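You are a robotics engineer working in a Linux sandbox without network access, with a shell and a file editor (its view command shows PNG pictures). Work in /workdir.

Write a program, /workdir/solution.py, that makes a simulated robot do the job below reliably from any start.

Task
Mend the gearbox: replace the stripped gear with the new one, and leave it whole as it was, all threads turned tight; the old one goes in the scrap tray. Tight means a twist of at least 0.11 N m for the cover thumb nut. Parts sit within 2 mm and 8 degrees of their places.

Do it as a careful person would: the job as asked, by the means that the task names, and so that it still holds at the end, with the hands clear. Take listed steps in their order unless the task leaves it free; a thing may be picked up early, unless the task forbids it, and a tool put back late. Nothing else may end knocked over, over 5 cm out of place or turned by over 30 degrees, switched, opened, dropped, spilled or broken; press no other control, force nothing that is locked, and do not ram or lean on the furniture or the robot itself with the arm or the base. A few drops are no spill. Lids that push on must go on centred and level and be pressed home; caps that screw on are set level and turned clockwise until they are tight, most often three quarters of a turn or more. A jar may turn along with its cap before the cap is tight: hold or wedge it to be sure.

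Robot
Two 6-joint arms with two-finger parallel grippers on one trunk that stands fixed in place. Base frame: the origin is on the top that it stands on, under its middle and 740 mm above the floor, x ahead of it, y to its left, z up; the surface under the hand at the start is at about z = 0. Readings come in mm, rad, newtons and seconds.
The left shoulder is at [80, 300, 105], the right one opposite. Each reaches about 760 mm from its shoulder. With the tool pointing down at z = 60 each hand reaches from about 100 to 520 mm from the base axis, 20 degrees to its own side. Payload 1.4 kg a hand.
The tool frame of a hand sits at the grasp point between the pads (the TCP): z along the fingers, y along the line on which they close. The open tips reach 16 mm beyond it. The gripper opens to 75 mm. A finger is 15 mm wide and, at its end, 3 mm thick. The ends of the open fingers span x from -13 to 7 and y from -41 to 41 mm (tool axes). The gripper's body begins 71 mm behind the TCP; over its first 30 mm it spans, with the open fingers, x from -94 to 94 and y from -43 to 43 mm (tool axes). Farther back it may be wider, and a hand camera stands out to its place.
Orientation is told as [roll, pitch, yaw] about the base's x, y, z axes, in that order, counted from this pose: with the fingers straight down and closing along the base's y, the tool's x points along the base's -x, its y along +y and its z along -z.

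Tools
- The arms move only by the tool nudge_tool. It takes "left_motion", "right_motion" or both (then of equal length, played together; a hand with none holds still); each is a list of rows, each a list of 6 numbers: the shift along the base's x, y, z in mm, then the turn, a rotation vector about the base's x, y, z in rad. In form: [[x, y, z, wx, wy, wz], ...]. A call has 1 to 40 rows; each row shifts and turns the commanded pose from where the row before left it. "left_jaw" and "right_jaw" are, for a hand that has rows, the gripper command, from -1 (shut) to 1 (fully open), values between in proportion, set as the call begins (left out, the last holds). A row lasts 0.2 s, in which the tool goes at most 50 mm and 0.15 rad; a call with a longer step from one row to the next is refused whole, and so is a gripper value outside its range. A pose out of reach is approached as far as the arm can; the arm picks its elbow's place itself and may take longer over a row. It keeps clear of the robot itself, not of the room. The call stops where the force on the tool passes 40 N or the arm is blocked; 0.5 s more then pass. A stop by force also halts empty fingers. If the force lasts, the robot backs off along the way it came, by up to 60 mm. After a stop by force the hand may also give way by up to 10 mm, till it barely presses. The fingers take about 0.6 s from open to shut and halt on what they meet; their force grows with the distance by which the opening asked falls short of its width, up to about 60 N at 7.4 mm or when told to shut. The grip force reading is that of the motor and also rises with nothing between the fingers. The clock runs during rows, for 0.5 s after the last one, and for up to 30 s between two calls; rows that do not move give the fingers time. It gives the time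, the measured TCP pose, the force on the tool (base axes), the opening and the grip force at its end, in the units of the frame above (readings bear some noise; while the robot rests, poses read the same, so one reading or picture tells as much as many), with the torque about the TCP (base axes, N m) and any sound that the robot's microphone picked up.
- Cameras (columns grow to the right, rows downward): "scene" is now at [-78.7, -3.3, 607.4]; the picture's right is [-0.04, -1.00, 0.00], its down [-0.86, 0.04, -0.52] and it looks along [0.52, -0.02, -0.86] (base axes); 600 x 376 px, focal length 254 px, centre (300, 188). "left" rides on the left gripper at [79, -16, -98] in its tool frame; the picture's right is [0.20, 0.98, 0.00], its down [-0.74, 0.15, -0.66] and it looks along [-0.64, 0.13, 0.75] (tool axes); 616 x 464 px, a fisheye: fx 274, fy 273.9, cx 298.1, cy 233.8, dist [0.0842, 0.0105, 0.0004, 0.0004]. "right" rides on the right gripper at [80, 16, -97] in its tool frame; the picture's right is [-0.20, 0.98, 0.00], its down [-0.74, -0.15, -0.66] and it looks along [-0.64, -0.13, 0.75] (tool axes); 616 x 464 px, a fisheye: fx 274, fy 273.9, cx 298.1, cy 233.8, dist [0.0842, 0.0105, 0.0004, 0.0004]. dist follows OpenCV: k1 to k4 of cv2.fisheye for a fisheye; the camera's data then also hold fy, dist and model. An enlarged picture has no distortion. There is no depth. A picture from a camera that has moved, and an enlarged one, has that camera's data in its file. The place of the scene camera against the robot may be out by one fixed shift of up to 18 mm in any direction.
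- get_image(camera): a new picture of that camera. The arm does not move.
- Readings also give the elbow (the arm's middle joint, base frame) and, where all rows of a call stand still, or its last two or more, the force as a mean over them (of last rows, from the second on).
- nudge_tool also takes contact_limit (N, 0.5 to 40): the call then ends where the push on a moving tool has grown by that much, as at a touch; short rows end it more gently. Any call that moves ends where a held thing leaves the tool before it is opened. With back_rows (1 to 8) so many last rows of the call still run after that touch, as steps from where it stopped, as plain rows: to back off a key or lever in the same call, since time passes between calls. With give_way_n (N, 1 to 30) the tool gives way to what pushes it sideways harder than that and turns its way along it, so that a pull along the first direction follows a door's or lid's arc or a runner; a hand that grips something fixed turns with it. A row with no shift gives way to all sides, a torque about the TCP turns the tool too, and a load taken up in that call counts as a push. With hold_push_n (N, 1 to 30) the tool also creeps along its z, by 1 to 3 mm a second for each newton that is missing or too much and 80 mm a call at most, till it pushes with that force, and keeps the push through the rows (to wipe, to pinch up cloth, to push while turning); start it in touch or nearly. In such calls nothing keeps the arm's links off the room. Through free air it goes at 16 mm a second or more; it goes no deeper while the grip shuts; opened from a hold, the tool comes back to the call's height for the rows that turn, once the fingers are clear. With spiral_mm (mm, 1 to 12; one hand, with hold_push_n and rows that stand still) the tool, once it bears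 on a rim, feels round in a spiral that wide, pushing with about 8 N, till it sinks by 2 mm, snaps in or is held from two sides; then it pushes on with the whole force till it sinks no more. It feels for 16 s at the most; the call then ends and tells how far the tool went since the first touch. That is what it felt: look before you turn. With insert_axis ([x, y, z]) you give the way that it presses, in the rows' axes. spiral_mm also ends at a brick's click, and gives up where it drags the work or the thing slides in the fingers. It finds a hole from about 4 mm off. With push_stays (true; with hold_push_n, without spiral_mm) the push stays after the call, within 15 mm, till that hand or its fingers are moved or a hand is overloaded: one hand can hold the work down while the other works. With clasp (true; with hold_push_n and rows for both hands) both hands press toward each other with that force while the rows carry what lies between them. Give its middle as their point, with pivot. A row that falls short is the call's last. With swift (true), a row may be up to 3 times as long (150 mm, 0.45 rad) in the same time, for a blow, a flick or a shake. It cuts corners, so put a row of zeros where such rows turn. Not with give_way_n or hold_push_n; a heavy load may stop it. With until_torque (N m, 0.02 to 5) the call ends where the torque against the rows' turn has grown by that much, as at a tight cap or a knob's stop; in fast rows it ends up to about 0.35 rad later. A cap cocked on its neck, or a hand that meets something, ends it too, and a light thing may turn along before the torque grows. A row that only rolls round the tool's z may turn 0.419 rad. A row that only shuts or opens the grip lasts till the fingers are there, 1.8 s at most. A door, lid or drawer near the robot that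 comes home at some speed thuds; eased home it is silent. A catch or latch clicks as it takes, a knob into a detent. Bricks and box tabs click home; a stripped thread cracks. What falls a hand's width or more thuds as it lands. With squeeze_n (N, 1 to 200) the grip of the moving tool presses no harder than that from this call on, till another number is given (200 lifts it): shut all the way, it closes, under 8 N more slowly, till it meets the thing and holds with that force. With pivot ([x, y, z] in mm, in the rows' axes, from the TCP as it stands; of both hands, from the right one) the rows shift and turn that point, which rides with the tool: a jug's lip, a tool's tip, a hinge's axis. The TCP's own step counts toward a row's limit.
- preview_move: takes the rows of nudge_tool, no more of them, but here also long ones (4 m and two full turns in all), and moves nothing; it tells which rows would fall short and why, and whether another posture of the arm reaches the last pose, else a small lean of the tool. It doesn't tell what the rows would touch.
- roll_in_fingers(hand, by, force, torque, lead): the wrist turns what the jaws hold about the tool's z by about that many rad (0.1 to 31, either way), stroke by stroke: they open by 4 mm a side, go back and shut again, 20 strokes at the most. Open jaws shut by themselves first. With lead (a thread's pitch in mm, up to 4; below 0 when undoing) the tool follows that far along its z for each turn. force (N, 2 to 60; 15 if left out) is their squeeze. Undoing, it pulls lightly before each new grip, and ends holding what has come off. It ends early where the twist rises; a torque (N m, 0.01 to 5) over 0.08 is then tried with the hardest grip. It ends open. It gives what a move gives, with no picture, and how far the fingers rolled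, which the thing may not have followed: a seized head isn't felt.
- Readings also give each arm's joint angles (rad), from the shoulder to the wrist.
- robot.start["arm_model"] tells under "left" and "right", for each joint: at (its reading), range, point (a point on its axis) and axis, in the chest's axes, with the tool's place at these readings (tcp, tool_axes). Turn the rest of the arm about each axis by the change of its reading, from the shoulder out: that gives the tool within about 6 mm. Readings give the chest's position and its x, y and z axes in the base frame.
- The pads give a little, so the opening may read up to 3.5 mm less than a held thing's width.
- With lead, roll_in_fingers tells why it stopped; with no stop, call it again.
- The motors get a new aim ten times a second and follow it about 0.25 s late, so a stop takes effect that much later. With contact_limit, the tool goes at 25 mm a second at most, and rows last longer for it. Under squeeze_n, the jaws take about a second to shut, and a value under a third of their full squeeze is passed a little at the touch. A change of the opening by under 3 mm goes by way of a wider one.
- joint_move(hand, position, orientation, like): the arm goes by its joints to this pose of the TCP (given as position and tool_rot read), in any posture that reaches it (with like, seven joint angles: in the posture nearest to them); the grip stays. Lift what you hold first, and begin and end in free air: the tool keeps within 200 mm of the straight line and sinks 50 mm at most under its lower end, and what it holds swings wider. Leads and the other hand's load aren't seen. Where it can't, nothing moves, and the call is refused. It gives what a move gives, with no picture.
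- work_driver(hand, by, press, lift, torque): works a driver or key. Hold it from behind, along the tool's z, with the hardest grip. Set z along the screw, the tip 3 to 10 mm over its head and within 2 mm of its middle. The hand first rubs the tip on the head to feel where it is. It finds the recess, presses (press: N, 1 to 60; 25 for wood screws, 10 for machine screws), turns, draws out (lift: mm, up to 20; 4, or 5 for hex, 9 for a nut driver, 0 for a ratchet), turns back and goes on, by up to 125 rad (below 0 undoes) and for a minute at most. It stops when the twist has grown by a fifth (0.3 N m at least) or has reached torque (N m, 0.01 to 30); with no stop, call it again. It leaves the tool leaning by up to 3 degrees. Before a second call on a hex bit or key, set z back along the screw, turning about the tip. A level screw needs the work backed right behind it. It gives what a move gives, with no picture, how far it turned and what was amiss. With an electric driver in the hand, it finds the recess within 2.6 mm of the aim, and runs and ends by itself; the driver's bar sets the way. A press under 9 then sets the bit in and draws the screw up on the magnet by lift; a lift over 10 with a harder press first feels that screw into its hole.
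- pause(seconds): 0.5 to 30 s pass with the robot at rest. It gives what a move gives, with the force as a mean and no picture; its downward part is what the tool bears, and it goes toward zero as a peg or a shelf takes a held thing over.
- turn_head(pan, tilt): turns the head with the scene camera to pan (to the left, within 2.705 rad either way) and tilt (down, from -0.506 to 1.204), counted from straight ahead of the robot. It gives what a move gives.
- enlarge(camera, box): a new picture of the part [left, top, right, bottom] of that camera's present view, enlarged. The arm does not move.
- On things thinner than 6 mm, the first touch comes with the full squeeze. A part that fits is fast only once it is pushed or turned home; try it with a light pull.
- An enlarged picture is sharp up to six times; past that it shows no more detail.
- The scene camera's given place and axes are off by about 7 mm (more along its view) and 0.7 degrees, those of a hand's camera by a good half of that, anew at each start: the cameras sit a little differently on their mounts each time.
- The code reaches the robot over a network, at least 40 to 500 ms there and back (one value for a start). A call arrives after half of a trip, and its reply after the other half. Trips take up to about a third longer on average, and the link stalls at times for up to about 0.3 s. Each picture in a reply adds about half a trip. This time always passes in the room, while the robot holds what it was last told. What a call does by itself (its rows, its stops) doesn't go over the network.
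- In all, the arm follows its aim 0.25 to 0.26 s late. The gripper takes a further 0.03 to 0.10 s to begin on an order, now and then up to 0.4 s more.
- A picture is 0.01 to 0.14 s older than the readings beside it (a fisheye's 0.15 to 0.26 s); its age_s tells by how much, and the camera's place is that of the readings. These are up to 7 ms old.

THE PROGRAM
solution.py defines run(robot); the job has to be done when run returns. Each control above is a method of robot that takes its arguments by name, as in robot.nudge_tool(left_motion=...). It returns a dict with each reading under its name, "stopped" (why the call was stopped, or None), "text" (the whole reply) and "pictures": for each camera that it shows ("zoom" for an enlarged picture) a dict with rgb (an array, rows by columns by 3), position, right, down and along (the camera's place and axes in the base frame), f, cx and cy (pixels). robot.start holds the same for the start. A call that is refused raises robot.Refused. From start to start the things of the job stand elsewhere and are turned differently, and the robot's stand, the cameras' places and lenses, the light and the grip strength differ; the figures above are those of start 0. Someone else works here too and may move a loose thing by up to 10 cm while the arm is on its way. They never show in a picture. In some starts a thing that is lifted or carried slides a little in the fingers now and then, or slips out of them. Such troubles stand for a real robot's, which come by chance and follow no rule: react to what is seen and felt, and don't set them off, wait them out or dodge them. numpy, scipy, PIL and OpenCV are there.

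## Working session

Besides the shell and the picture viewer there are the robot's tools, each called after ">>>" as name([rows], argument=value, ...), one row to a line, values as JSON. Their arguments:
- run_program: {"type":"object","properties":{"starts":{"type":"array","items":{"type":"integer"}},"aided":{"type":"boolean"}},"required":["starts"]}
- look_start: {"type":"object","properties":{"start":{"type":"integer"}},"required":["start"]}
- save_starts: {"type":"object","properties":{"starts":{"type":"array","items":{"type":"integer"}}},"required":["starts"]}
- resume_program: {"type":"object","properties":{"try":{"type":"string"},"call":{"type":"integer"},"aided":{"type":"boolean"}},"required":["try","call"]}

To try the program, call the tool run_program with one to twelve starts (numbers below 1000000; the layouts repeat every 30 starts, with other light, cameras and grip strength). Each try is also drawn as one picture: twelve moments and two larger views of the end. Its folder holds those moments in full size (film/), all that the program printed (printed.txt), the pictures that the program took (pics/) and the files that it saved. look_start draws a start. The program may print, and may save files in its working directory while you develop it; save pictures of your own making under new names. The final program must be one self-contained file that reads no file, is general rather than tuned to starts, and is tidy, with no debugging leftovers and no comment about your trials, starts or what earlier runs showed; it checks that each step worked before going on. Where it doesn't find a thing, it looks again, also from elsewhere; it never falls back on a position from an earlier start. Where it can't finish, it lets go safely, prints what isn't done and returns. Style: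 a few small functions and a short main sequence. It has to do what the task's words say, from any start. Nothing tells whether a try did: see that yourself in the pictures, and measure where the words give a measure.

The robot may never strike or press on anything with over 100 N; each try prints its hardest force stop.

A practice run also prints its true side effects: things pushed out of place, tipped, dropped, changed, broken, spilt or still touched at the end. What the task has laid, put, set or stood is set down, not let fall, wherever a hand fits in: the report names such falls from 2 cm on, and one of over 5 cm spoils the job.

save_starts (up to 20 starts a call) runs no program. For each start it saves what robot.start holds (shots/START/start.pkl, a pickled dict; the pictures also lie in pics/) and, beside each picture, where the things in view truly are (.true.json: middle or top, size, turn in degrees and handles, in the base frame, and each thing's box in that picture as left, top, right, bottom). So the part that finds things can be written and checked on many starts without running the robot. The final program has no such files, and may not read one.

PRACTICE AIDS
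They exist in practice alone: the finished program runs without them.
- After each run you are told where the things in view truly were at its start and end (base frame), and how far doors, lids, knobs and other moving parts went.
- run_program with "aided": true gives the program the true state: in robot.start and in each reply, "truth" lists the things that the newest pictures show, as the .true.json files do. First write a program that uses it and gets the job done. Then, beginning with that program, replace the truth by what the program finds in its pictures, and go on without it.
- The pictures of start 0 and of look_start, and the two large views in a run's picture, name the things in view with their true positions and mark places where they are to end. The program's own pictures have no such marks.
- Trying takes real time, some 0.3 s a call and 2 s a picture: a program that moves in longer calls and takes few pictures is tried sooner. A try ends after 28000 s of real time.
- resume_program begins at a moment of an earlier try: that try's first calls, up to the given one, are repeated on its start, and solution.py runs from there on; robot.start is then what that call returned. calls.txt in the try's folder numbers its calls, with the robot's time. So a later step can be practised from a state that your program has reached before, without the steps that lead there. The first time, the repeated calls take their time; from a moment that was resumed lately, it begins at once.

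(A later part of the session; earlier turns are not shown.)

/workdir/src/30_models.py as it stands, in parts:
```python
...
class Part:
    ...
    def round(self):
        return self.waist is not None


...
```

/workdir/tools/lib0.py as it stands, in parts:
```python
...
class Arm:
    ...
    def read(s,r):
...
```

>>> run_program(starts=[5,8,17,2,13,14,15,18,19,20,22,23], aided=true)

```text
start 5: the program ran to its end; ended at 1194 s after 637 calls; force stops 0; side effects: none; picture: runs/034_start5/film.png
truly, at the start (base frame, mm): new gear middle [325.0, -235.0, 7.0], turned 1.0 degrees; steel output gear middle [337.0, -128.0, 73.0], turned -90.0 degrees; gear cover middle [337.0, -108.0, 64.0], turned -90.0 degrees; cover thumb nut middle [337.0, -66.0, 87.0], turned -90.0 degrees; cover thumb nut middle [337.0, -150.0, 87.0], turned -90.0 degrees; scrap tray top [448.0, -135.0, 4.0], turned 20.0 degrees; yellow signal plug middle [415.0, 289.0, 5.0], turned -90.0 degrees; white signal plug middle [415.0, 335.0, 5.0], turned -90.0 degrees; yellow signal plug middle [415.0, 245.0, 5.0], turned -90.0 degrees; white signal plug middle [415.0, 379.0, 5.0], turned -90.0 degrees; yellow signal lead middle [314.0, 267.0, 2.0]; white signal lead middle [314.0, 357.0, 2.0]; red signal plug middle [415.0, 425.0, 5.0], turned -90.0 degrees; scrap tray middle [448.0, -135.0, 11.0], turned 20.0 degrees; spare gear block middle [397.0, 52.0, 12.0], turned -90.0 degrees; servo leaflet middle [641.0, -123.0, 133.0], turned -89.0 degrees
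truly, at the end (base frame, mm): steel output gear middle [337.0, -128.0, 73.0], turned -104.0 degrees; gear cover middle [337.0, -108.0, 64.0], turned -90.0 degrees; cover thumb nut middle [337.0, -66.0, 87.0], turned 126.0 degrees; cover thumb nut middle [337.0, -150.0, 87.0], turned -119.0 degrees; stripped gear middle [447.0, -121.0, 11.0], turned 91.0 degrees; scrap tray top [448.0, -135.0, 4.0], turned 20.0 degrees; white signal lead middle [314.0, 357.0, 2.0]; yellow signal lead middle [314.0, 267.0, 2.0]; white signal plug middle [415.0, 335.0, 5.0], turned -90.0 degrees; white signal plug middle [415.0, 379.0, 5.0], turned -90.0 degrees; yellow signal plug middle [415.0, 289.0, 5.0], turned -90.0 degrees; red signal plug middle [415.0, 425.0, 5.0], turned -90.0 degrees; scrap tray middle [448.0, -135.0, 11.0], turned 20.0 degrees; yellow signal plug middle [415.0, 245.0, 5.0], turned -90.0 degrees; servo leaflet middle [641.0, -123.0, 133.0], turned -89.0 degrees; spare gear block middle [397.0, 52.0, 12.0], turned -90.0 degrees
The gearbox is mended.

start 8: the program ran to its end; ended at 1096 s after 524 calls; force stops 0; side effects: none; picture: runs/034_start8/film.png
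truly, at the start (base frame, mm): new gear middle [407.0, -91.0, 7.0], turned -95.0 degrees; steel output gear middle [337.0, -128.0, 73.0], turned -90.0 degrees; gear cover middle [337.0, -108.0, 64.0], turned -90.0 degrees; cover thumb nut middle [337.0, -66.0, 87.0], turned -90.0 degrees; cover thumb nut middle [337.0, -150.0, 87.0], turned -90.0 degrees; scrap tray top [318.0, -356.0, 4.0], turned -100.0 degrees; yellow signal plug middle [415.0, 289.0, 5.0], turned -90.0 degrees; white signal plug middle [415.0, 335.0, 5.0], turned -90.0 degrees; yellow signal plug middle [415.0, 245.0, 5.0], turned -90.0 degrees; white signal plug middle [415.0, 379.0, 5.0], turned -90.0 degrees; yellow signal lead middle [314.0, 267.0, 2.0]; scrap tray middle [318.0, -356.0, 11.0], turned -100.0 degrees; white signal lead middle [314.0, 357.0, 2.0]; red signal plug middle [415.0, 425.0, 5.0], turned -90.0 degrees; spare gear block middle [397.0, 52.0, 12.0], turned -90.0 degrees; wiring chart middle [646.0, 492.0, 133.0], turned -90.0 degrees
truly, at the end (base frame, mm): new gear middle [337.0, -109.0, 62.0], turned 70.0 degrees; steel output gear middle [337.0, -128.0, 73.0], turned -86.0 degrees; gear cover middle [337.0, -108.0, 64.0], turned -90.0 degrees; cover thumb nut middle [337.0, -66.0, 87.0], turned -128.0 degrees; cover thumb nut middle [337.0, -150.0, 87.0], turned -130.0 degrees; stripped gear middle [325.0, -344.0, 11.0], turned -137.0 degrees; scrap tray top [318.0, -356.0, 4.0], turned -100.0 degrees; white signal lead middle [314.0, 357.0, 2.0]; scrap tray middle [318.0, -356.0, 11.0], turned -100.0 degrees; yellow signal lead middle [314.0, 267.0, 2.0]; white signal plug middle [415.0, 335.0, 5.0], turned -90.0 degrees; white signal plug middle [415.0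, 379.0, 5.0], turned -90.0 degrees; yellow signal plug middle [415.0, 289.0, 5.0], turned -90.0 degrees; red signal plug middle [415.0, 425.0, 5.0], turned -90.0 degrees; yellow signal plug middle [415.0, 245.0, 5.0], turned -90.0 degrees; servo leaflet middle [637.0, -60.0, 133.0], turned -93.0 degrees
The gearbox is mended.

start 17: the program ran to its end; ended at 1627 s after 657 calls; force stops 0; side effects: none; picture: runs/034_start17/film.png
truly, at the start (base frame, mm): new gear middle [339.0, -215.0, 7.0], turned 174.0 degrees; steel output gear middle [337.0, -128.0, 73.0], turned -90.0 degrees; gear cover middle [337.0, -108.0, 64.0], turned -90.0 degrees; cover thumb nut middle [337.0, -66.0, 87.0], turned -90.0 degrees; cover thumb nut middle [337.0, -150.0, 87.0], turned -90.0 degrees; scrap tray top [447.0, -146.0, 4.0], turned -25.0 degrees; yellow signal plug middle [415.0, 289.0, 5.0], turned -90.0 degrees; white signal plug middle [415.0, 335.0, 5.0], turned -90.0 degrees; yellow signal plug middle [415.0, 245.0, 5.0], turned -90.0 degrees; white signal plug middle [415.0, 379.0, 5.0], turned -90.0 degrees; yellow signal lead middle [314.0, 267.0, 2.0]; white signal lead middle [314.0, 357.0, 2.0]; red signal plug middle [415.0, 425.0, 5.0], turned -90.0 degrees; scrap tray middle [447.0, -146.0, 11.0], turned -25.0 degrees; spare gear block middle [397.0, 52.0, 12.0], turned -90.0 degrees; wiring chart middle [646.0, 492.0, 133.0], turned -90.0 degrees
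truly, at the end (base frame, mm): steel output gear middle [337.0, -128.0, 73.0], turned -90.0 degrees; gear cover middle [337.0, -108.0, 64.0], turned -90.0 degrees; cover thumb nut middle [337.0, -66.0, 87.0], turned -123.0 degrees; cover thumb nut middle [337.0, -150.0, 87.0], turned -131.0 degrees; stripped gear middle [450.0, -130.0, 11.0], turned -90.0 degrees; scrap tray top [450.0, -146.0, 4.0], turned -25.0 degrees; white signal lead middle [314.0, 357.0, 2.0]; yellow signal lead middle [314.0, 267.0, 2.0]; white signal plug middle [415.0, 335.0, 5.0], turned -90.0 degrees; white signal plug middle [415.0, 379.0, 5.0], turned -90.0 degrees; scrap tray middle [450.0, -146.0, 11.0], turned -25.0 degrees; yellow signal plug middle [415.0, 289.0, 5.0], turned -90.0 degrees; red signal plug middle [415.0, 425.0, 5.0], turned -90.0 degrees; yellow signal plug middle [415.0, 245.0, 5.0], turned -90.0 degrees; servo leaflet middle [630.0, -28.0, 133.0], turned -92.0 degrees; spare gear block middle [397.0, 52.0, 12.0], turned -90.0 degrees
The gearbox is mended.

start 2: the program ran to its end; ended at 1110 s after 499 calls; force stops 0; side effects: none; picture: runs/034_start2/film.png
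truly, at the start (base frame, mm): new gear middle [349.0, 6.0, 7.0], turned -33.0 degrees; steel output gear middle [337.0, -128.0, 73.0], turned -90.0 degrees; gear cover middle [337.0, -108.0, 64.0], turned -90.0 degrees; cover thumb nut middle [337.0, -66.0, 87.0], turned -90.0 degrees; cover thumb nut middle [337.0, -150.0, 87.0], turned -90.0 degrees; scrap tray top [206.0, -148.0, 4.0], turned -101.0 degrees; yellow signal plug middle [415.0, 289.0, 5.0], turned -90.0 degrees; white signal plug middle [415.0, 335.0, 5.0], turned -90.0 degrees; yellow signal plug middle [415.0, 245.0, 5.0], turned -90.0 degrees; white signal plug middle [415.0, 379.0, 5.0], turned -90.0 degrees; yellow signal lead middle [314.0, 267.0, 2.0]; white signal lead middle [314.0, 357.0, 2.0]; red signal plug middle [415.0, 425.0, 5.0], turned -90.0 degrees; servo leaflet middle [573.0, -195.0, 133.0], turned -97.0 degrees; spare gear block middle [397.0, 52.0, 12.0], turned -90.0 degrees; scrap tray middle [206.0, -148.0, 11.0], turned -101.0 degrees
truly, at the end (base frame, mm): new gear middle [337.0, -109.0, 62.0], turned -94.0 degrees; steel output gear middle [337.0, -128.0, 73.0], turned -90.0 degrees; gear cover middle [337.0, -108.0, 64.0], turned -90.0 degrees; cover thumb nut middle [337.0, -66.0, 87.0], turned 42.0 degrees; cover thumb nut middle [337.0, -150.0, 87.0], turned -112.0 degrees; stripped gear middle [207.0, -133.0, 11.0], turned -135.0 degrees; scrap tray top [206.0, -148.0, 4.0], turned -101.0 degrees; white signal lead middle [314.0, 357.0, 2.0]; yellow signal lead middle [314.0, 267.0, 2.0]; servo leaflet middle [573.0, -195.0, 133.0], turned -97.0 degrees; white signal plug middle [415.0, 335.0, 5.0], turned -90.0 degrees; white signal plug middle [415.0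, 379.0, 5.0], turned -90.0 degrees; yellow signal plug middle [415.0, 289.0, 5.0], turned -90.0 degrees; red signal plug middle [415.0, 425.0, 5.0], turned -90.0 degrees; yellow signal plug middle [415.0, 245.0, 5.0], turned -90.0 degrees; scrap tray middle [206.0, -148.0, 11.0], turned -101.0 degrees
The gearbox is mended.

start 13: the program ran to its end; ended at 1113 s after 593 calls; force stops 0; side effects: none; picture: runs/034_start13/film.png
truly, at the start (base frame, mm): new gear middle [281.0, 47.0, 7.0], turned 160.0 degrees; steel output gear middle [337.0, -128.0, 73.0], turned -90.0 degrees; gear cover middle [337.0, -108.0, 64.0], turned -90.0 degrees; cover thumb nut middle [337.0, -66.0, 87.0], turned -90.0 degrees; cover thumb nut middle [337.0, -150.0, 87.0], turned -90.0 degrees; scrap tray top [335.0, -295.0, 4.0], turned -75.0 degrees; yellow signal plug middle [415.0, 289.0, 5.0], turned -90.0 degrees; white signal plug middle [415.0, 335.0, 5.0], turned -90.0 degrees; yellow signal plug middle [415.0, 245.0, 5.0], turned -90.0 degrees; scrap tray middle [335.0, -295.0, 11.0], turned -75.0 degrees; white signal plug middle [415.0, 379.0, 5.0], turned -90.0 degrees; yellow signal lead middle [314.0, 267.0, 2.0]; white signal lead middle [314.0, 357.0, 2.0]; red signal plug middle [415.0, 425.0, 5.0], turned -90.0 degrees; spare gear block middle [397.0, 52.0, 12.0], turned -90.0 degrees; wiring chart middle [646.0, 492.0, 133.0], turned -90.0 degrees
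truly, at the end (base frame, mm): new gear middle [337.0, -109.0, 62.0], turned 84.0 degrees; steel output gear middle [337.0, -128.0, 73.0], turned -90.0 degrees; gear cover middle [337.0, -108.0, 64.0], turned -90.0 degrees; cover thumb nut middle [337.0, -66.0, 87.0], turned -139.0 degrees; cover thumb nut middle [337.0, -150.0, 87.0], turned -124.0 degrees; stripped gear middle [341.0, -279.0, 11.0], turned -90.0 degrees; scrap tray top [335.0, -295.0, 4.0], turned -75.0 degrees; scrap tray middle [335.0, -295.0, 11.0], turned -75.0 degrees; white signal lead middle [314.0, 357.0, 2.0]; yellow signal lead middle [314.0, 267.0, 2.0]; white signal plug middle [415.0, 335.0, 5.0], turned -90.0 degrees; white signal plug middle [415.0, 379.0, 5.0], turned -90.0 degrees; yellow signal plug middle [415.0, 289.0, 5.0], turned -90.0 degrees; red signal plug middle [415.0, 425.0, 5.0], turned -90.0 degrees; yellow signal plug middle [415.0, 245.0, 5.0], turned -90.0 degrees; spare gear block middle [397.0, 52.0, 12.0], turned -90.0 degrees
The gearbox is mended.

start 14: the program ran to its end; ended at 1123 s after 535 calls; force stops 0; side effects: none; picture: runs/034_start14/film.png
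truly, at the start (base frame, mm): new gear middle [380.0, -103.0, 7.0], turned 93.0 degrees; steel output gear middle [337.0, -228.0, 73.0], turned -90.0 degrees; gear cover middle [337.0, -208.0, 64.0], turned -90.0 degrees; cover thumb nut middle [337.0, -166.0, 87.0], turned -90.0 degrees; cover thumb nut middle [337.0, -250.0, 87.0], turned -90.0 degrees; scrap tray top [228.0, -199.0, 4.0], turned -171.0 degrees; white signal plug middle [415.0, 279.0, 5.0], turned -90.0 degrees; red signal plug middle [415.0, 325.0, 5.0], turned -90.0 degrees; white signal plug middle [415.0, 235.0, 5.0], turned -90.0 degrees; white signal lead middle [314.0, 257.0, 2.0]; yellow signal plug middle [415.0, 189.0, 5.0], turned -90.0 degrees; yellow signal plug middle [415.0, 145.0, 5.0], turned -90.0 degrees; servo leaflet middle [569.0, -214.0, 133.0], turned -86.0 degrees; yellow signal lead middle [314.0, 167.0, 2.0]; scrap tray middle [228.0, -199.0, 11.0], turned -171.0 degrees; wiring chart middle [646.0, 392.0, 133.0], turned -90.0 degrees
truly, at the end (base frame, mm): steel output gear middle [337.0, -228.0, 73.0], turned -106.0 degrees; gear cover middle [337.0, -208.0, 64.0], turned -90.0 degrees; cover thumb nut middle [337.0, -166.0, 87.0], turned -113.0 degrees; cover thumb nut middle [337.0, -250.0, 87.0], turned -108.0 degrees; stripped gear middle [225.0, -180.0, 11.0], turned -90.0 degrees; scrap tray top [225.0, -198.0, 4.0], turned -170.0 degrees; white signal lead middle [314.0, 257.0, 2.0]; servo leaflet middle [569.0, -214.0, 133.0], turned -86.0 degrees; red signal plug middle [415.0, 325.0, 5.0], turned -90.0 degrees; white signal plug middle [415.0, 279.0, 5.0], turned -90.0 degrees; scrap tray middle [225.0, -198.0, 11.0], turned -170.0 degrees; white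 signal plug middle [415.0, 235.0, 5.0], turned -90.0 degrees; yellow signal lead middle [314.0, 167.0, 2.0]; yellow signal plug middle [415.0, 189.0, 5.0], turned -90.0 degrees; spare gear block middle [397.0, -48.0, 12.0], turned -90.0 degrees; yellow signal plug middle [415.0, 145.0, 5.0], turned -90.0 degrees
The gearbox is mended.

start 15: the program ran to its end; ended at 1520 s after 883 calls; force stops 0; side effects: none; picture: runs/034_start15/film.png
truly, at the start (base frame, mm): new gear middle [422.0, -97.0, 7.0], turned -27.0 degrees; steel output gear middle [337.0, -128.0, 73.0], turned -90.0 degrees; gear cover middle [337.0, -108.0, 64.0], turned -90.0 degrees; cover thumb nut middle [337.0, -66.0, 87.0], turned -90.0 degrees; cover thumb nut middle [337.0, -150.0, 87.0], turned -90.0 degrees; scrap tray top [183.0, -113.0, 4.0], turned -58.0 degrees; yellow signal plug middle [415.0, 289.0, 5.0], turned -90.0 degrees; white signal plug middle [415.0, 335.0, 5.0], turned -90.0 degrees; yellow signal plug middle [415.0, 245.0, 5.0], turned -90.0 degrees; white signal plug middle [415.0, 379.0, 5.0], turned -90.0 degrees; yellow signal lead middle [314.0, 267.0, 2.0]; white signal lead middle [314.0, 357.0, 2.0]; red signal plug middle [415.0, 425.0, 5.0], turned -90.0 degrees; servo leaflet middle [611.0, -192.0, 133.0], turned -86.0 degrees; spare gear block middle [397.0, 52.0, 12.0], turned -90.0 degrees; scrap tray middle [183.0, -113.0, 11.0], turned -58.0 degrees
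truly, at the end (base frame, mm): new gear middle [337.0, -109.0, 62.0], turned -74.0 degrees; steel output gear middle [337.0, -128.0, 73.0], turned -90.0 degrees; gear cover middle [337.0, -108.0, 64.0], turned -90.0 degrees; cover thumb nut middle [337.0, -66.0, 87.0], turned -114.0 degrees; cover thumb nut middle [337.0, -150.0, 87.0], turned 121.0 degrees; stripped gear middle [184.0, -100.0, 11.0], turned 135.0 degrees; scrap tray top [183.0, -112.0, 4.0], turned -58.0 degrees; white signal lead middle [314.0, 357.0, 2.0]; yellow signal lead middle [314.0, 267.0, 2.0]; white signal plug middle [415.0, 335.0, 5.0], turned -90.0 degrees; white signal plug middle [415.0, 379.0, 5.0], turned -90.0 degrees; yellow signal plug middle [415.0, 289.0, 5.0], turned -90.0 degrees; red signal plug middle [415.0, 425.0, 5.0], turned -90.0 degrees; servo leaflet middle [611.0, -192.0, 133.0], turned -86.0 degrees; yellow signal plug middle [415.0, 245.0, 5.0], turned -90.0 degrees; scrap tray middle [183.0, -112.0, 11.0], turned -58.0 degrees
The gearbox is mended.

start 18: the program ran to its end; ended at 1200 s after 615 calls; force stops 0; side effects: none; picture: runs/034_start18/film.png
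truly, at the start (base frame, mm): new gear middle [393.0, -83.0, 7.0], turned 12.0 degrees; steel output gear middle [337.0, -178.0, 73.0], turned -90.0 degrees; gear cover middle [337.0, -158.0, 64.0], turned -90.0 degrees; cover thumb nut middle [337.0, -116.0, 87.0], turned -90.0 degrees; cover thumb nut middle [337.0, -200.0, 87.0], turned -90.0 degrees; scrap tray top [433.0, -209.0, 4.0], turned -95.0 degrees; white signal plug middle [415.0, 285.0, 5.0], turned -90.0 degrees; white signal plug middle [415.0, 329.0, 5.0], turned -90.0 degrees; yellow signal plug middle [415.0, 239.0, 5.0], turned -90.0 degrees; red signal plug middle [415.0, 375.0, 5.0], turned -90.0 degrees; white signal lead middle [314.0, 307.0, 2.0]; scrap tray middle [433.0, -209.0, 11.0], turned -95.0 degrees; yellow signal plug middle [415.0, 195.0, 5.0], turned -90.0 degrees; yellow signal lead middle [314.0, 217.0, 2.0]; wiring chart middle [646.0, 442.0, 133.0], turned -90.0 degrees; servo leaflet middle [614.0, -85.0, 133.0], turned -96.0 degrees
truly, at the end (base frame, mm): steel output gear middle [337.0, -178.0, 73.0], turned -89.0 degrees; gear cover middle [337.0, -158.0, 64.0], turned -90.0 degrees; cover thumb nut middle [337.0, -116.0, 87.0], turned -127.0 degrees; cover thumb nut middle [337.0, -200.0, 87.0], turned 74.0 degrees; stripped gear middle [435.0, -193.0, 11.0], turned -90.0 degrees; scrap tray top [433.0, -209.0, 4.0], turned -95.0 degrees; scrap tray middle [433.0, -209.0, 11.0], turned -95.0 degrees; white signal lead middle [314.0, 307.0, 2.0]; red signal plug middle [415.0, 375.0, 5.0], turned -90.0 degrees; white signal plug middle [415.0, 329.0, 5.0], turned -90.0 degrees; yellow signal lead middle [314.0, 217.0, 2.0]; white signal plug middle [415.0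, 285.0, 5.0], turned -90.0 degrees; yellow signal plug middle [415.0, 239.0, 5.0], turned -90.0 degrees; yellow signal plug middle [415.0, 195.0, 5.0], turned -90.0 degrees; servo leaflet middle [614.0, -85.0, 133.0], turned -96.0 degrees; spare gear block middle [397.0, 2.0, 12.0], turned -90.0 degrees
The gearbox is mended.

start 19: the program ran to its end; ended at 1287 s after 663 calls; force stops 0; side effects: none; picture: runs/034_start19/film.png
truly, at the start (base frame, mm): new gear middle [418.0, -195.0, 7.0], turned -131.0 degrees; steel output gear middle [337.0, -178.0, 73.0], turned -90.0 degrees; gear cover middle [337.0, -158.0, 64.0], turned -90.0 degrees; cover thumb nut middle [337.0, -116.0, 87.0], turned -90.0 degrees; cover thumb nut middle [337.0, -200.0, 87.0], turned -90.0 degrees; scrap tray top [295.0, -328.0, 4.0], turned 44.0 degrees; white signal plug middle [415.0, 285.0, 5.0], turned -90.0 degrees; white signal plug middle [415.0, 329.0, 5.0], turned -90.0 degrees; yellow signal plug middle [415.0, 239.0, 5.0], turned -90.0 degrees; red signal plug middle [415.0, 375.0, 5.0], turned -90.0 degrees; white signal lead middle [314.0, 307.0, 2.0]; yellow signal plug middle [415.0, 195.0, 5.0], turned -90.0 degrees; scrap tray middle [295.0, -328.0, 11.0], turned 44.0 degrees; yellow signal lead middle [314.0, 217.0, 2.0]; wiring chart middle [646.0, 442.0, 133.0], turned -90.0 degrees; servo leaflet middle [596.0, -80.0, 133.0], turned -95.0 degrees
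truly, at the end (base frame, mm): steel output gear middle [337.0, -178.0, 73.0], turned -82.0 degrees; gear cover middle [337.0, -158.0, 64.0], turned -90.0 degrees; cover thumb nut middle [337.0, -116.0, 87.0], turned -130.0 degrees; cover thumb nut middle [337.0, -200.0, 87.0], turned 89.0 degrees; stripped gear middle [294.0, -314.0, 11.0], turned -90.0 degrees; scrap tray top [295.0, -328.0, 4.0], turned 44.0 degrees; white signal lead middle [314.0, 307.0, 2.0]; scrap tray middle [295.0, -328.0, 11.0], turned 44.0 degrees; red signal plug middle [415.0, 375.0, 5.0], turned -90.0 degrees; white signal plug middle [415.0, 329.0, 5.0], turned -90.0 degrees; yellow signal lead middle [314.0, 217.0, 2.0]; white signal plug middle [415.0, 285.0, 5.0], turned -90.0 degrees; yellow signal plug middle [415.0, 239.0, 5.0], turned -90.0 degrees; yellow signal plug middle [415.0, 195.0, 5.0], turned -90.0 degrees; servo leaflet middle [596.0, -80.0, 133.0], turned -95.0 degrees; spare gear block middle [397.0, 2.0, 12.0], turned -90.0 degrees
The gearbox is mended.

start 20: the program ran to its end; ended at 1156 s after 596 calls; force stops 0; side effects: none; picture: runs/034_start20/film.png
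truly, at the start (base frame, mm): new gear middle [371.0, -202.0, 7.0], turned 117.0 degrees; steel output gear middle [337.0, -128.0, 73.0], turned -90.0 degrees; gear cover middle [337.0, -108.0, 64.0], turned -90.0 degrees; cover thumb nut middle [337.0, -66.0, 87.0], turned -90.0 degrees; cover thumb nut middle [337.0, -150.0, 87.0], turned -90.0 degrees; scrap tray top [228.0, -107.0, 4.0], turned 67.0 degrees; yellow signal plug middle [415.0, 289.0, 5.0], turned -90.0 degrees; white signal plug middle [415.0, 335.0, 5.0], turned -90.0 degrees; yellow signal plug middle [415.0, 245.0, 5.0], turned -90.0 degrees; white signal plug middle [415.0, 379.0, 5.0], turned -90.0 degrees; yellow signal lead middle [314.0, 267.0, 2.0]; white signal lead middle [314.0, 357.0, 2.0]; red signal plug middle [415.0, 425.0, 5.0], turned -90.0 degrees; spare gear block middle [397.0, 52.0, 12.0], turned -90.0 degrees; scrap tray middle [228.0, -107.0, 11.0], turned 67.0 degrees; wiring chart middle [646.0, 492.0, 133.0], turned -90.0 degrees
truly, at the end (base frame, mm): steel output gear middle [337.0, -128.0, 73.0], turned -91.0 degrees; gear cover middle [337.0, -108.0, 64.0], turned -90.0 degrees; cover thumb nut middle [337.0, -66.0, 87.0], turned 13.0 degrees; cover thumb nut middle [337.0, -150.0, 87.0], turned -97.0 degrees; stripped gear middle [228.0, -90.0, 11.0], turned -90.0 degrees; scrap tray top [228.0, -107.0, 4.0], turned 67.0 degrees; white signal lead middle [314.0, 357.0, 2.0]; yellow signal lead middle [314.0, 267.0, 2.0]; white signal plug middle [415.0, 335.0, 5.0], turned -90.0 degrees; white signal plug middle [415.0, 379.0, 5.0], turned -90.0 degrees; yellow signal plug middle [415.0, 289.0, 5.0], turned -90.0 degrees; red signal plug middle [415.0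, 425.0, 5.0], turned -90.0 degrees; yellow signal plug middle [415.0, 245.0, 5.0], turned -90.0 degrees; scrap tray middle [228.0, -107.0, 11.0], turned 67.0 degrees; spare gear block middle [397.0, 52.0, 12.0], turned -90.0 degrees; servo leaflet middle [630.0, -9.0, 133.0], turned -88.0 degrees
The gearbox is mended.

start 22: the program ran to its end; ended at 1014 s after 501 calls; force stops 0; side effects: none; picture: runs/034_start22/film.png
truly, at the start (base frame, mm): new gear middle [332.0, 66.0, 7.0], turned -117.0 degrees; steel output gear middle [287.0, -178.0, 73.0], turned -90.0 degrees; gear cover middle [287.0, -158.0, 64.0], turned -90.0 degrees; cover thumb nut middle [287.0, -116.0, 87.0], turned -90.0 degrees; cover thumb nut middle [287.0, -200.0, 87.0], turned -90.0 degrees; scrap tray top [324.0, -303.0, 4.0], turned -75.0 degrees; white signal plug middle [365.0, 285.0, 5.0], turned -90.0 degrees; white signal plug middle [365.0, 329.0, 5.0], turned -90.0 degrees; yellow signal plug middle [365.0, 239.0, 5.0], turned -90.0 degrees; scrap tray middle [324.0, -303.0, 11.0], turned -75.0 degrees; red signal plug middle [365.0, 375.0, 5.0], turned -90.0 degrees; yellow signal plug middle [365.0, 195.0, 5.0], turned -90.0 degrees; servo leaflet middle [555.0, -229.0, 133.0], turned -98.0 degrees; white signal lead middle [264.0, 307.0, 2.0]; yellow signal lead middle [264.0, 217.0, 2.0]; wiring chart middle [596.0, 442.0, 133.0], turned -90.0 degrees
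truly, at the end (base frame, mm): new gear middle [287.0, -159.0, 62.0], turned 168.0 degrees; steel output gear middle [287.0, -178.0, 73.0], turned -90.0 degrees; gear cover middle [287.0, -158.0, 64.0], turned -90.0 degrees; cover thumb nut middle [287.0, -116.0, 87.0], turned -120.0 degrees; cover thumb nut middle [287.0, -200.0, 87.0], turned -110.0 degrees; stripped gear middle [327.0, -288.0, 11.0], turned -136.0 degrees; scrap tray top [324.0, -303.0, 4.0], turned -75.0 degrees; scrap tray middle [324.0, -303.0, 11.0], turned -75.0 degrees; servo leaflet middle [555.0, -229.0, 133.0], turned -98.0 degrees; white signal lead middle [264.0, 307.0, 2.0]; red signal plug middle [365.0, 375.0, 5.0], turned -90.0 degrees; white signal plug middle [365.0, 329.0, 5.0], turned -90.0 degrees; white signal plug middle [365.0, 285.0, 5.0], turned -90.0 degrees; yellow signal lead middle [264.0, 217.0, 2.0]; yellow signal plug middle [365.0, 239.0, 5.0], turned -90.0 degrees; yellow signal plug middle [365.0, 195.0, 5.0], turned -90.0 degrees
The gearbox is mended.

start 23: the program ran to its end; ended at 1232 s after 644 calls; force stops 0; side effects: none; picture: runs/034_start23/film.png
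truly, at the start (base frame, mm): new gear middle [255.0, -46.0, 7.0], turned -114.0 degrees; steel output gear middle [337.0, -128.0, 73.0], turned -90.0 degrees; gear cover middle [337.0, -108.0, 64.0], turned -90.0 degrees; cover thumb nut middle [337.0, -66.0, 87.0], turned -90.0 degrees; cover thumb nut middle [337.0, -150.0, 87.0], turned -90.0 degrees; scrap tray top [357.0, -338.0, 4.0], turned -120.0 degrees; yellow signal plug middle [415.0, 289.0, 5.0], turned -90.0 degrees; white signal plug middle [415.0, 335.0, 5.0], turned -90.0 degrees; yellow signal plug middle [415.0, 245.0, 5.0], turned -90.0 degrees; scrap tray middle [357.0, -338.0, 11.0], turned -120.0 degrees; white signal plug middle [415.0, 379.0, 5.0], turned -90.0 degrees; yellow signal lead middle [314.0, 267.0, 2.0]; white signal lead middle [314.0, 357.0, 2.0]; red signal plug middle [415.0, 425.0, 5.0], turned -90.0 degrees; spare gear block middle [397.0, 52.0, 12.0], turned -90.0 degrees; wiring chart middle [646.0, 492.0, 133.0], turned -90.0 degrees
truly, at the end (base frame, mm): steel output gear middle [337.0, -128.0, 73.0], turned -90.0 degrees; gear cover middle [337.0, -108.0, 64.0], turned -90.0 degrees; cover thumb nut middle [337.0, -66.0, 87.0], turned -162.0 degrees; cover thumb nut middle [337.0, -150.0, 87.0], turned -163.0 degrees; stripped gear middle [359.0, -327.0, 11.0], turned -134.0 degrees; scrap tray top [357.0, -338.0, 4.0], turned -120.0 degrees; scrap tray middle [357.0, -338.0, 11.0], turned -120.0 degrees; white signal lead middle [314.0, 357.0, 2.0]; yellow signal lead middle [314.0, 267.0, 2.0]; white signal plug middle [415.0, 379.0, 5.0], turned -90.0 degrees; white signal plug middle [415.0, 335.0, 5.0], turned -90.0 degrees; red signal plug middle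 [415.0, 425.0, 5.0], turned -90.0 degrees; yellow signal plug middle [415.0, 289.0, 5.0], turned -90.0 degrees; yellow signal plug middle [415.0, 245.0, 5.0], turned -90.0 degrees; servo leaflet middle [637.0, -77.0, 133.0], turned -91.0 degrees; spare gear block middle [397.0, 52.0, 12.0], turned -90.0 degrees
The gearbox is mended.
```

```bash
cd /workdir && cat > tools/sum.py <<'E'
import sys,glob,re
import numpy as np
for d in sorted(glob.glob(f'/workdir/runs/{sys.argv[1]}_start*'),key=lambda s:int(s.split('start')[-1])):
    L=open(d+'/notes.txt').read().split('\n');seg=[];c=dict(aim=0,turned=0,twist=0,stop=0);tw=[]
    for l in L:
        w=l.split()
        if len(w)<2: continue
        if w[1] in c: c[w[1]]+=1
        if w[1]=='twist': last=w[2:4]
        if w[1]=='!!': c['stop']+=1
        if w[1]=='CHECKPOINT':
            if w[2]=='fit': seg.append(f"{w[3]}:{c['aim']}")
            if w[2]=='fasten': seg.append(f"nut:{c['aim']}d/{c['turned']}s/{c['stop']}x/{c['twist']}t={last[1]}")
            if w[2]=='remove' and w[3]=='thumb': seg.append(f"off:{c['turned']}")
            c={k:0 for k in c}
    print(d.split('/')[-1],' '.join(seg))
    for l in L:
        if 'TROUBLE' in l or 'FAILED' in l or 'Traceback' in l or ('!!' in l and 'torque' not in l and 'twist' not in l): print('     ',l[:170])
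E
python3 tools/sum.py 034
```

```text
034_start2 off:11 off:11 new:1 output:1 cover:1 nut:1d/11s/4x/25t=0.27 nut:1d/11s/3x/23t=0.26
034_start5 off:11 off:11 new:5 output:1 cover:1 nut:1d/12s/3x/16t=0.22 nut:1d/12s/6x/59t=0.28
      [179] TROUBLE discard the stripped gear does not come off TRUE [ 2  0 90]t0
034_start8 off:11 off:11 new:2 output:1 cover:1 nut:1d/11s/3x/17t=0.35 nut:1d/11s/4x/26t=0.32
034_start13 off:11 off:11 new:1 output:1 cover:1 nut:1d/12s/4x/32t=0.35 nut:1d/12s/5x/62t=0.24
034_start14 off:11 off:11 new:2 output:2 cover:1 nut:1d/11s/3x/18t=0.25 nut:1d/10s/1x/15t=0.23
034_start15 off:11 off:11 new:5 output:6 cover:2 nut:1d/12s/7x/66t=0.32 nut:1d/13s/11x/94t=0.29
      [275] TROUBLE fit the new gear does not go down TRUE [ 0 -1 62]t2
034_start17 off:11 off:11 new:1 output:1 cover:2 nut:1d/11s/6x/50t=0.26 nut:1d/12s/7x/69t=0.27
034_start18 off:11 off:11 new:2 output:2 cover:1 nut:1d/13s/5x/41t=0.25 nut:1d/12s/7x/53t=0.42
      [594]    !! stopped in row 16 (right hand): the held thing left the tool; the commanded pose is now th {}
      [594] TROUBLE fasten the fingers missed the thumb nut TRUE [ 0 42 87]t0 [  0 -42  87]t0
034_start19 off:11 off:11 new:2 output:1 cover:1 nut:1d/15s/8x/95t=0.24 nut:1d/12s/4x/25t=0.24
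034_start20 off:11 off:11 new:2 output:2 cover:1 nut:1d/10s/3x/25t=0.22 nut:3d/11s/17x/45t=0.32
      [463]    !! None {'right hand out of reach, approached as far as the arm can': 'row 1 (row 1: joint 4 at its end (1 is at the shoulder); short by 14.0 mm and 0.035 rad)'}
      [464]    !! None {'right hand out of reach, approached as far as the arm can': 'row 1 (row 1: joint 4 at its end (1 is at the shoulder); short by 5.0 mm and 0.052 rad)'}
      [465]    !! None {'right hand out of reach, approached as far as the arm can': 'row 1 (row 1: joint 4 at its end (1 is at the shoulder); short by 4.0 mm and 0.035 rad)'}
      [466]    !! None {'right hand out of reach, approached as far as the arm can': 'row 1 (row 1: joint 4 at its end (1 is at the shoulder); short by 20.0 mm and 0.122 rad)'}
      [468]    !! None {'right hand out of reach, approached as far as the arm can': 'row 1 (row 1: joint 4 at its end (1 is at the shoulder); short by 5.0 mm and 0.052 rad)'}
      [469]    !! None {'right hand out of reach, approached as far as the arm can': 'row 1 (row 1: joint 4 at its end (1 is at the shoulder); short by 9.0 mm and 0.052 rad)'}
      [470]    !! None {'right hand out of reach, approached as far as the arm can': 'row 1 (row 1: joint 4 at its end (1 is at the shoulder); short by 5.0 mm and 0.052 rad)'}
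      [472]    !! None {'right hand out of reach, approached as far as the arm can': 'row 1 (row 1: joint 4 at its end (1 is at the shoulder); short by 3.0 mm and 0.017 rad)'}
      [473]    !! None {'right hand out of reach, approached as far as the arm can': 'row 1 (row 1: joint 4 at its end (1 is at the shoulder); short by 6.0 mm and 0.035 rad)'}
      [474]    !! None {'right hand out of reach, approached as far as the arm can': 'row 1 (row 1: joint 4 at its end (1 is at the shoulder); short by 12.0 mm and 0.07 rad)'}
      [483]    !! None {'right hand out of reach, approached as far as the arm can': 'row 2 (row 2: joint 4 at its end (1 is at the shoulder); short by 21.0 mm and 0.017 rad)'}
034_start22 off:11 off:11 new:1 output:1 cover:2 nut:1d/10s/1x/14t=0.24 nut:1d/11s/3x/17t=0.31
034_start23 off:11 off:11 new:1 output:1 cover:1 nut:1d/13s/6x/57t=0.44 nut:1d/12s/5x/61t=0.26
```

```bash
cd /workdir && awk -F'[][]' '$2>=168 && $2<=215' runs/034_start5/notes.txt | cut -c1-170 | head -24; echo ------; awk -F'[][]' '$2>=262 && $2<=310' runs/034_start15/notes.txt | cut -c1-150| head -30; echo -----;  awk -F'[][]' '$2>=455 && $2<=500' runs/034_start20/notes.txt | grep -v '!!' | cut -c1-150 | head -40
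```

```text
[168] set down output gear True [-80.84  77.14  -0.55] [ 0.8 -0.4  4.8]
[170] CHECKPOINT remove output gear t 382.5 real 21:16:22
[172] look 0.72 [-0.14  0.07  0.2   0.22 -0.23  0.13]
[174] look 0.67 [ 0.34 -0.93 -0.28  0.12 -0.09 -0.09]
[178] closed 10.3 10.4
[179] TROUBLE discard the stripped gear does not come off TRUE [ 2  0 90]t0
[187] set down stripped gear True [-127.95    7.2     0.08] [2.3 0.9 6. ]
[189] grip 0.0 [90.  0.] [ 0.38 42.34]
[191] hover stripped gear [-127.77    6.23    1.07] by [ 0.18 -0.97  0.98  0.53 -0.54 -1.71] 0.2 TRUE [-126    5    7]t0
[197] touch True -1.24 [ 0.2 -1.2  3.5]
[199] closed 10.4 10.4
[203] tray [115.43 -26.86   0.  ] [111.05 -29.52   0.  ] TRUE [111 -27  11]t0
[209] set down stripped gear True [111.03 -14.2    3.24] [-0.3  0.6  4.6]
[212] tray [111.79 -30.53   0.  ] TRUE [111 -27  11]t0 TRUE [110 -13  11]t0
[212] CHECKPOINT discard stripped gear t 446.9 real 21:18:05
[215] identify new gear [-55.26 -72.4    4.63] 121.0 3.97 [3.97 4.32 4.37] TRUE [ -12 -127    7]t0
------
[262] look 0.72 [-0.26 -0.3  -0.75 -0.34  0.01  0.18]
[262] aim [0. 0. 0.] at [-0.56 -5.44  2.29] -49.67
[263] dip [-0.92 -5.1  -7.41] [-2.1  1.   1.2]
[265] look 0.69 [ 0.19 -0.37  1.54  0.37  0.04 -0.14]
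[265] seat new gear [-0.42 -4.73  8.48] [2.92 7.04 5.21] TRUE [ 0 -1 67]t5
[267] look 0.7 [ 0.32 -0.26 -0.11 -0.09  0.06 -0.17]
[267] seat new gear [ 0.42 -4.53  6.61] [3.93 5.19 5.1 ] TRUE [ 0 -1 65]t4
[269] look 0.67 [-0.32  0.33  0.5   0.09 -0.21  0.22]
[269] seat new gear [-1.18 -4.36  3.17] [-3.    1.38  3.96] TRUE [ 0 -1 62]t2
[271] look 0.72 [ 0.67 -0.26 -0.75 -0.13  0.16 -0.14]
[271] seat new gear [ 1.12 -4.34  3.31] [5.46 5.96 4.15] TRUE [ 0 -1 62]t2
[273] look 0.69 [-0.45  0.68  0.75  0.05 -0.16  0.1 ]
[273] seat new gear [-1.99 -4.08  3.17] [-3.89 -0.37  1.91] TRUE [ 0 -1 62]t2
[275] look 0.72 [ 0.1  -0.59 -0.65  0.06  0.17 -0.14]
[275] seat new gear [-0.44 -4.37  3.14] [4.28 5.08 3.99] TRUE [ 0 -1 62]t2
[275] TROUBLE fit the new gear does not go down TRUE [ 0 -1 62]t2
[282] set down new gear True [80.36 -7.81  2.74] [4.8 2.9 6.3]
[284] grip 0.0 [90.  0.] [ 0.34 67.74]
[286] hover new gear [81.52 -5.91  1.95] by [ 1.16  1.9  -0.78  0.13  0.06 -0.33] 0.05 TRUE [80 -7  7]t0
[295] touch True -1.54 [1.6 1.5 4.5]
[297] closed 10.3 10.4
[300] look 0.76 [-0.36 -2.41 -0.42 -0.29  0.38 -0.13]
[301] gauge [-0.72 -0.22 21.77] by [-1.21 -0.22  0.03 -0.01 -0.34  0.  ] 0.12 at [ 0.54 -2.61 93.98] TRUE [  1  -2 100]t0
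[303] look 0.73 [-0.17 -0.07  0.22 -0.08  0.   -0.01]
[304] gauge [-0.76 -0.13 21.77] by [-0.04  0.09  0.   -0.02 -0.29  0.  ] 0.11 at [ 0.08 -0.81 76.45] TRUE [ 0  0 83]t0
[306] look 0.72 [ 0.35  0.05  0.43  0.11 -0.13 -0.06]
[310] look 0.72 [ 0.35  0.11  0.09  0.01 -0.19  0.02]
-----
[458] look 0.49 [-0.99  0.76 -0.    0.01  0.23  0.14]
[458] aim [ 0.  -0.2  0. ] at [-4.25 -1.26  1.27] 139.24
[459] dip [ 2.98  3.84 -1.18] [-4.7 -3.6  1.7]
[460] look 0.46 [-0.41  0.71  0.29  0.02 -0.3   0.13]
[460] landed [ 2.68  4.56 -0.88] 139.87 TRUE [ 1 49 91]t0 [  0 -42  87]t0
[462] pull [ 8.82  5.11 21.98] [-9.2 -6.2 -4.4]
[467] look 0.76 [ 1.33  0.79 -0.82 -0.22 -0.21  0.13]
[471] look 0.83 [ 1.25 -0.11  0.51  0.23 -0.13 -0.21]
[475] look 0.83 [ 0.61 -0.08  0.68  0.35  0.08 -0.19]
[475] aim [ 0.  -0.2  0. ] at [2.64 2.42 1.48] -59.59
[476] dip [2.53 2.42 0.53] [ 0.3 -1.2 13.3]
[477] look 0.75 [-0.06 -0.03  0.8   0.03 -0.    0.02]
[477] landed [2.47 2.4  1.34] -60.02 TRUE [ 4 42 93]t10 [  0 -42  87]t0
[480] pull [-0.63  0.71  0.3 ] [-5.2 -2.  -6.1]
[486] look 0.77 [-2.8  -0.6  -1.43 -0.67  0.3   0.55]
[488] look 0.75 [ 1.15 -1.09 -0.71  0.14 -0.09 -0.65]
[490] look 0.51 [-0.01 -0.3   0.58  0.15 -0.02 -0.03]
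[492] turned t 938.1 p [  1.2   40.46 103.17] rpy [  0.   -1.3 -60.1] F [5.8 2.9 1.8] T [-0.09  0.08  0.09] gap 14.7
[496] turned t 950.4 p [  2.36  39.94 105.01] rpy [  0.4  -0.9 -27.1] F [-5.4 -3.6 -3.9] T [-0.19  0.11 -0.07] gap 13.7
```

```bash
cd /workdir && awk -F'[][]' '$2>=560' runs/034_start18/notes.txt | cut -c1-140 | grep -v look | tail -32; echo; grep -h "stopped in row" runs/034_start{13,15,17,19,23}/notes.txt | sed 's/.*stopped in row \([0-9]*\).*/\1/' | sort -n | uniq -c | tr '\n' ';'; grep -h "stopped in row" runs/034_start13/notes.txt | head -2
```

```text
[563] twist 20.0 -0.04 0.58 15.0
[564] twist 25.0 0.01 0.41 15.0
[565] twist 30.0 -0.01 0.68 15.0
[566] twist 35.0 0.03 0.99 15.0
[568]    !! stopped in row 16 (right hand): the torque grew by the amount asked; the commanded pose is {}
[568] turned t 1107.0 p [  2.4   40.41 103.19] rpy [ -0.6   0.2 -22.3] F [-3.8 -2.8  0.9] T [ 0.13 -0.06 -0.1 ] gap 14.7
[572] twist 5.0 0.02 1.06 14.2
[573] twist 10.0 -0.01 1.16 14.2
[574] twist 15.0 -0.03 0.72 14.2
[575] twist 20.0 0.02 0.86 14.2
[576] twist 25.0 0.01 0.73 14.2
[577] twist 30.0 0.04 0.85 14.2
[578] twist 35.0 0.02 0.83 14.2
[580] turned t 1132.5 p [  1.73  39.56 103.59] rpy [ -0.4  -0.2 -65.5] F [4.  2.  2.4] T [ 0.   -0.12  0.03] gap 14.7
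[584] twist 5.0 0.02 0.6 14.1
[585] twist 10.0 0.0 0.73 14.1
[586] twist 15.0 0.02 0.76 14.1
[587] twist 20.0 0.04 1.06 14.1
[588] twist 25.0 0.01 1.11 14.1
[589] twist 30.0 0.04 1.26 14.0
[590] twist 35.0 0.04 1.02 14.0
[594]    !! stopped in row 16 (right hand): the held thing left the tool; the commanded pose is now th {}
[594] turned t 1159.4 p [ 13.77  40.18 103.6 ] rpy [-0.9 -3.2 -2.4] F [-4.2 -1.8 -2.3] T [ 0.01 -0.07 -0.03] gap 0.1
[594] TROUBLE fasten the fingers missed the thumb nut TRUE [ 0 42 87]t0 [  0 -42  87]t0
[599] SITS? thumb nut TRUE [ 0 42 87]t0 [  0 -42  87]t0
[599] sits [ 0.58  1.12 -0.75] 0.08754013918943672
[609] twist 5.0 0.05 1.54 14.0
[610] twist 10.0 0.18 2.2 13.6
[611] twist 15.0 0.29 2.89 13.8
[612] twist 20.0 0.42 3.27 13.9
[614] CHECKPOINT fasten thumb nut t 1195.4 real 21:42:23
[615] END t 1200.1 real 21:42:28

      1 2;      1 7;      5 8;     12 9;      3 10;      3 11;      3 12;      1 13;     15 14;      7 15;      3 16;      2 17;      3 18;      4 19;[332]    !! stopped in row 10 (right hand): the torque grew by the amount asked; the commanded pose is {}
[351]    !! stopped in row 7 (right hand): the torque grew by the amount asked; the commanded pose is  {}
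```

```bash
cd /workdir && cat > /tmp/tw.py <<'E'
import glob,numpy as np,collections
by=collections.defaultdict(list)
for d in sorted(glob.glob('/workdir/runs/034_start*'),key=lambda s:int(s.split('start')[-1])):
    seqs=[]
    for l in open(d+'/notes.txt'):
        w=l.split()
        if len(w)>3 and w[1]=='twist':
            if w[2]=='5.0': seqs.append([])
            seqs[-1].append(float(w[3]))
        if len(w)>3 and w[1]=='CHECKPOINT' and w[2]=='fasten':
            print(d[-7:],' '.join('%.2f'%v for v in seqs[-1]))
            for s in seqs[:-2]:
                for i,v in enumerate(s): by[5*i+5].append(v)
            seqs=[]
for k in sorted(by): print(k,len(by[k]),np.round([np.min(by[k]),np.median(by[k]),np.max(by[k])],2),end='; ')
E
python3 /tmp/tw.py; echo; awk -F'[][]' '$2>=225 && $2<=262' runs/034_start15/notes.txt | grep -v look| cut -c1-150| head -30
```

```text
_start2 0.13 0.16 0.23 0.27
_start2 0.26 0.26
_start5 0.21 0.22
_start5 0.02 0.03 0.08 0.03 0.08 0.08 0.10 0.12 0.15 0.12 0.18 0.22 0.18 0.14 0.15 0.32 0.28
_start8 0.10 0.29 0.35
_start8 0.16 0.03 0.14 0.25 0.32
start13 0.12 0.07 0.16 0.14 0.22 0.20 0.12 0.07 0.20 0.27 0.35
start13 0.02 0.02 0.00 0.01 0.03 0.03 0.08 0.04 0.06 0.07 0.11 0.09 0.16 0.08 0.15 0.14 0.15 0.22 0.24
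start14 0.15 0.16 0.23 0.25
start14 0.17 0.20 0.19 0.12 0.16 0.19 0.27 0.23
start15 0.17 0.21 0.15 0.14 0.19 0.25 0.32
start15 0.01 -0.01 -0.00 0.08 0.05 0.08 0.06 0.08 0.06 0.11 0.12 0.15 0.15 0.18 0.17 0.24 0.29
start17 0.19 0.26 0.26
start17 0.06 0.05 0.07 0.08 0.09 0.08 0.11 0.13 0.12 0.22 0.18 0.26 0.27
start18 0.08 0.15 0.15 0.20 0.23 0.25
start18 0.05 0.18 0.29 0.42
start19 0.18 0.23 0.24
start19 0.14 0.17 0.22 0.24
start20 0.07 0.13 0.12 0.13 0.16 0.21 0.29 0.22
start20 0.10 0.18 0.29 0.32
start22 0.11 0.11 0.15 0.16 0.18 0.27 0.24
start22 0.16 0.25 0.31
start23 0.44
start23 0.09 0.09 0.12 0.21 0.12 0.21 0.18 0.17 0.15 0.15 0.24 0.26
5 90 [-0.07  0.01  0.07]; 10 90 [-0.05  0.01  0.09]; 15 90 [-0.06  0.01  0.09]; 20 90 [-0.08  0.01  0.07]; 25 90 [-0.05  0.02  0.09]; 30 90 [-0.04  0.02  0.07]; 35 90 [-0.1   0.02  0.08]; 40 11 [-0.01  0.02  0.05]; 45 8 [-0.01  0.03  0.06]; 50 4 [0.06 0.08 0.09]; 55 3 [0.03 0.04 0.08]; 60 2 [0.04 0.05 0.06]; 65 2 [0.03 0.04 0.04]; 70 2 [0.04 0.05 0.06]; 75 1 [0. 0. 0.]; 
[232] aim [0. 0. 0.] at [1.47 0.99 4.33] -50.38
[233] dip [ 1.98  6.07 -1.94] [-2.2 -0.1 10.3]
[234] landed [ 1.68  7.26 -1.05] -49.97 TRUE [ 2  6 73]t42
[247] aim [0. 0. 0.] at [-0.48  4.47 -1.11] -49.5
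[248] dip [-0.49  4.66 -1.92] [-1.6  3.3  5.9]
[249] landed [-0.45  4.4  -1.22] -49.48 TRUE [ 0  4 73]t41
[262] aim [0. 0. 0.] at [-0.56 -5.44  2.29] -49.67
```

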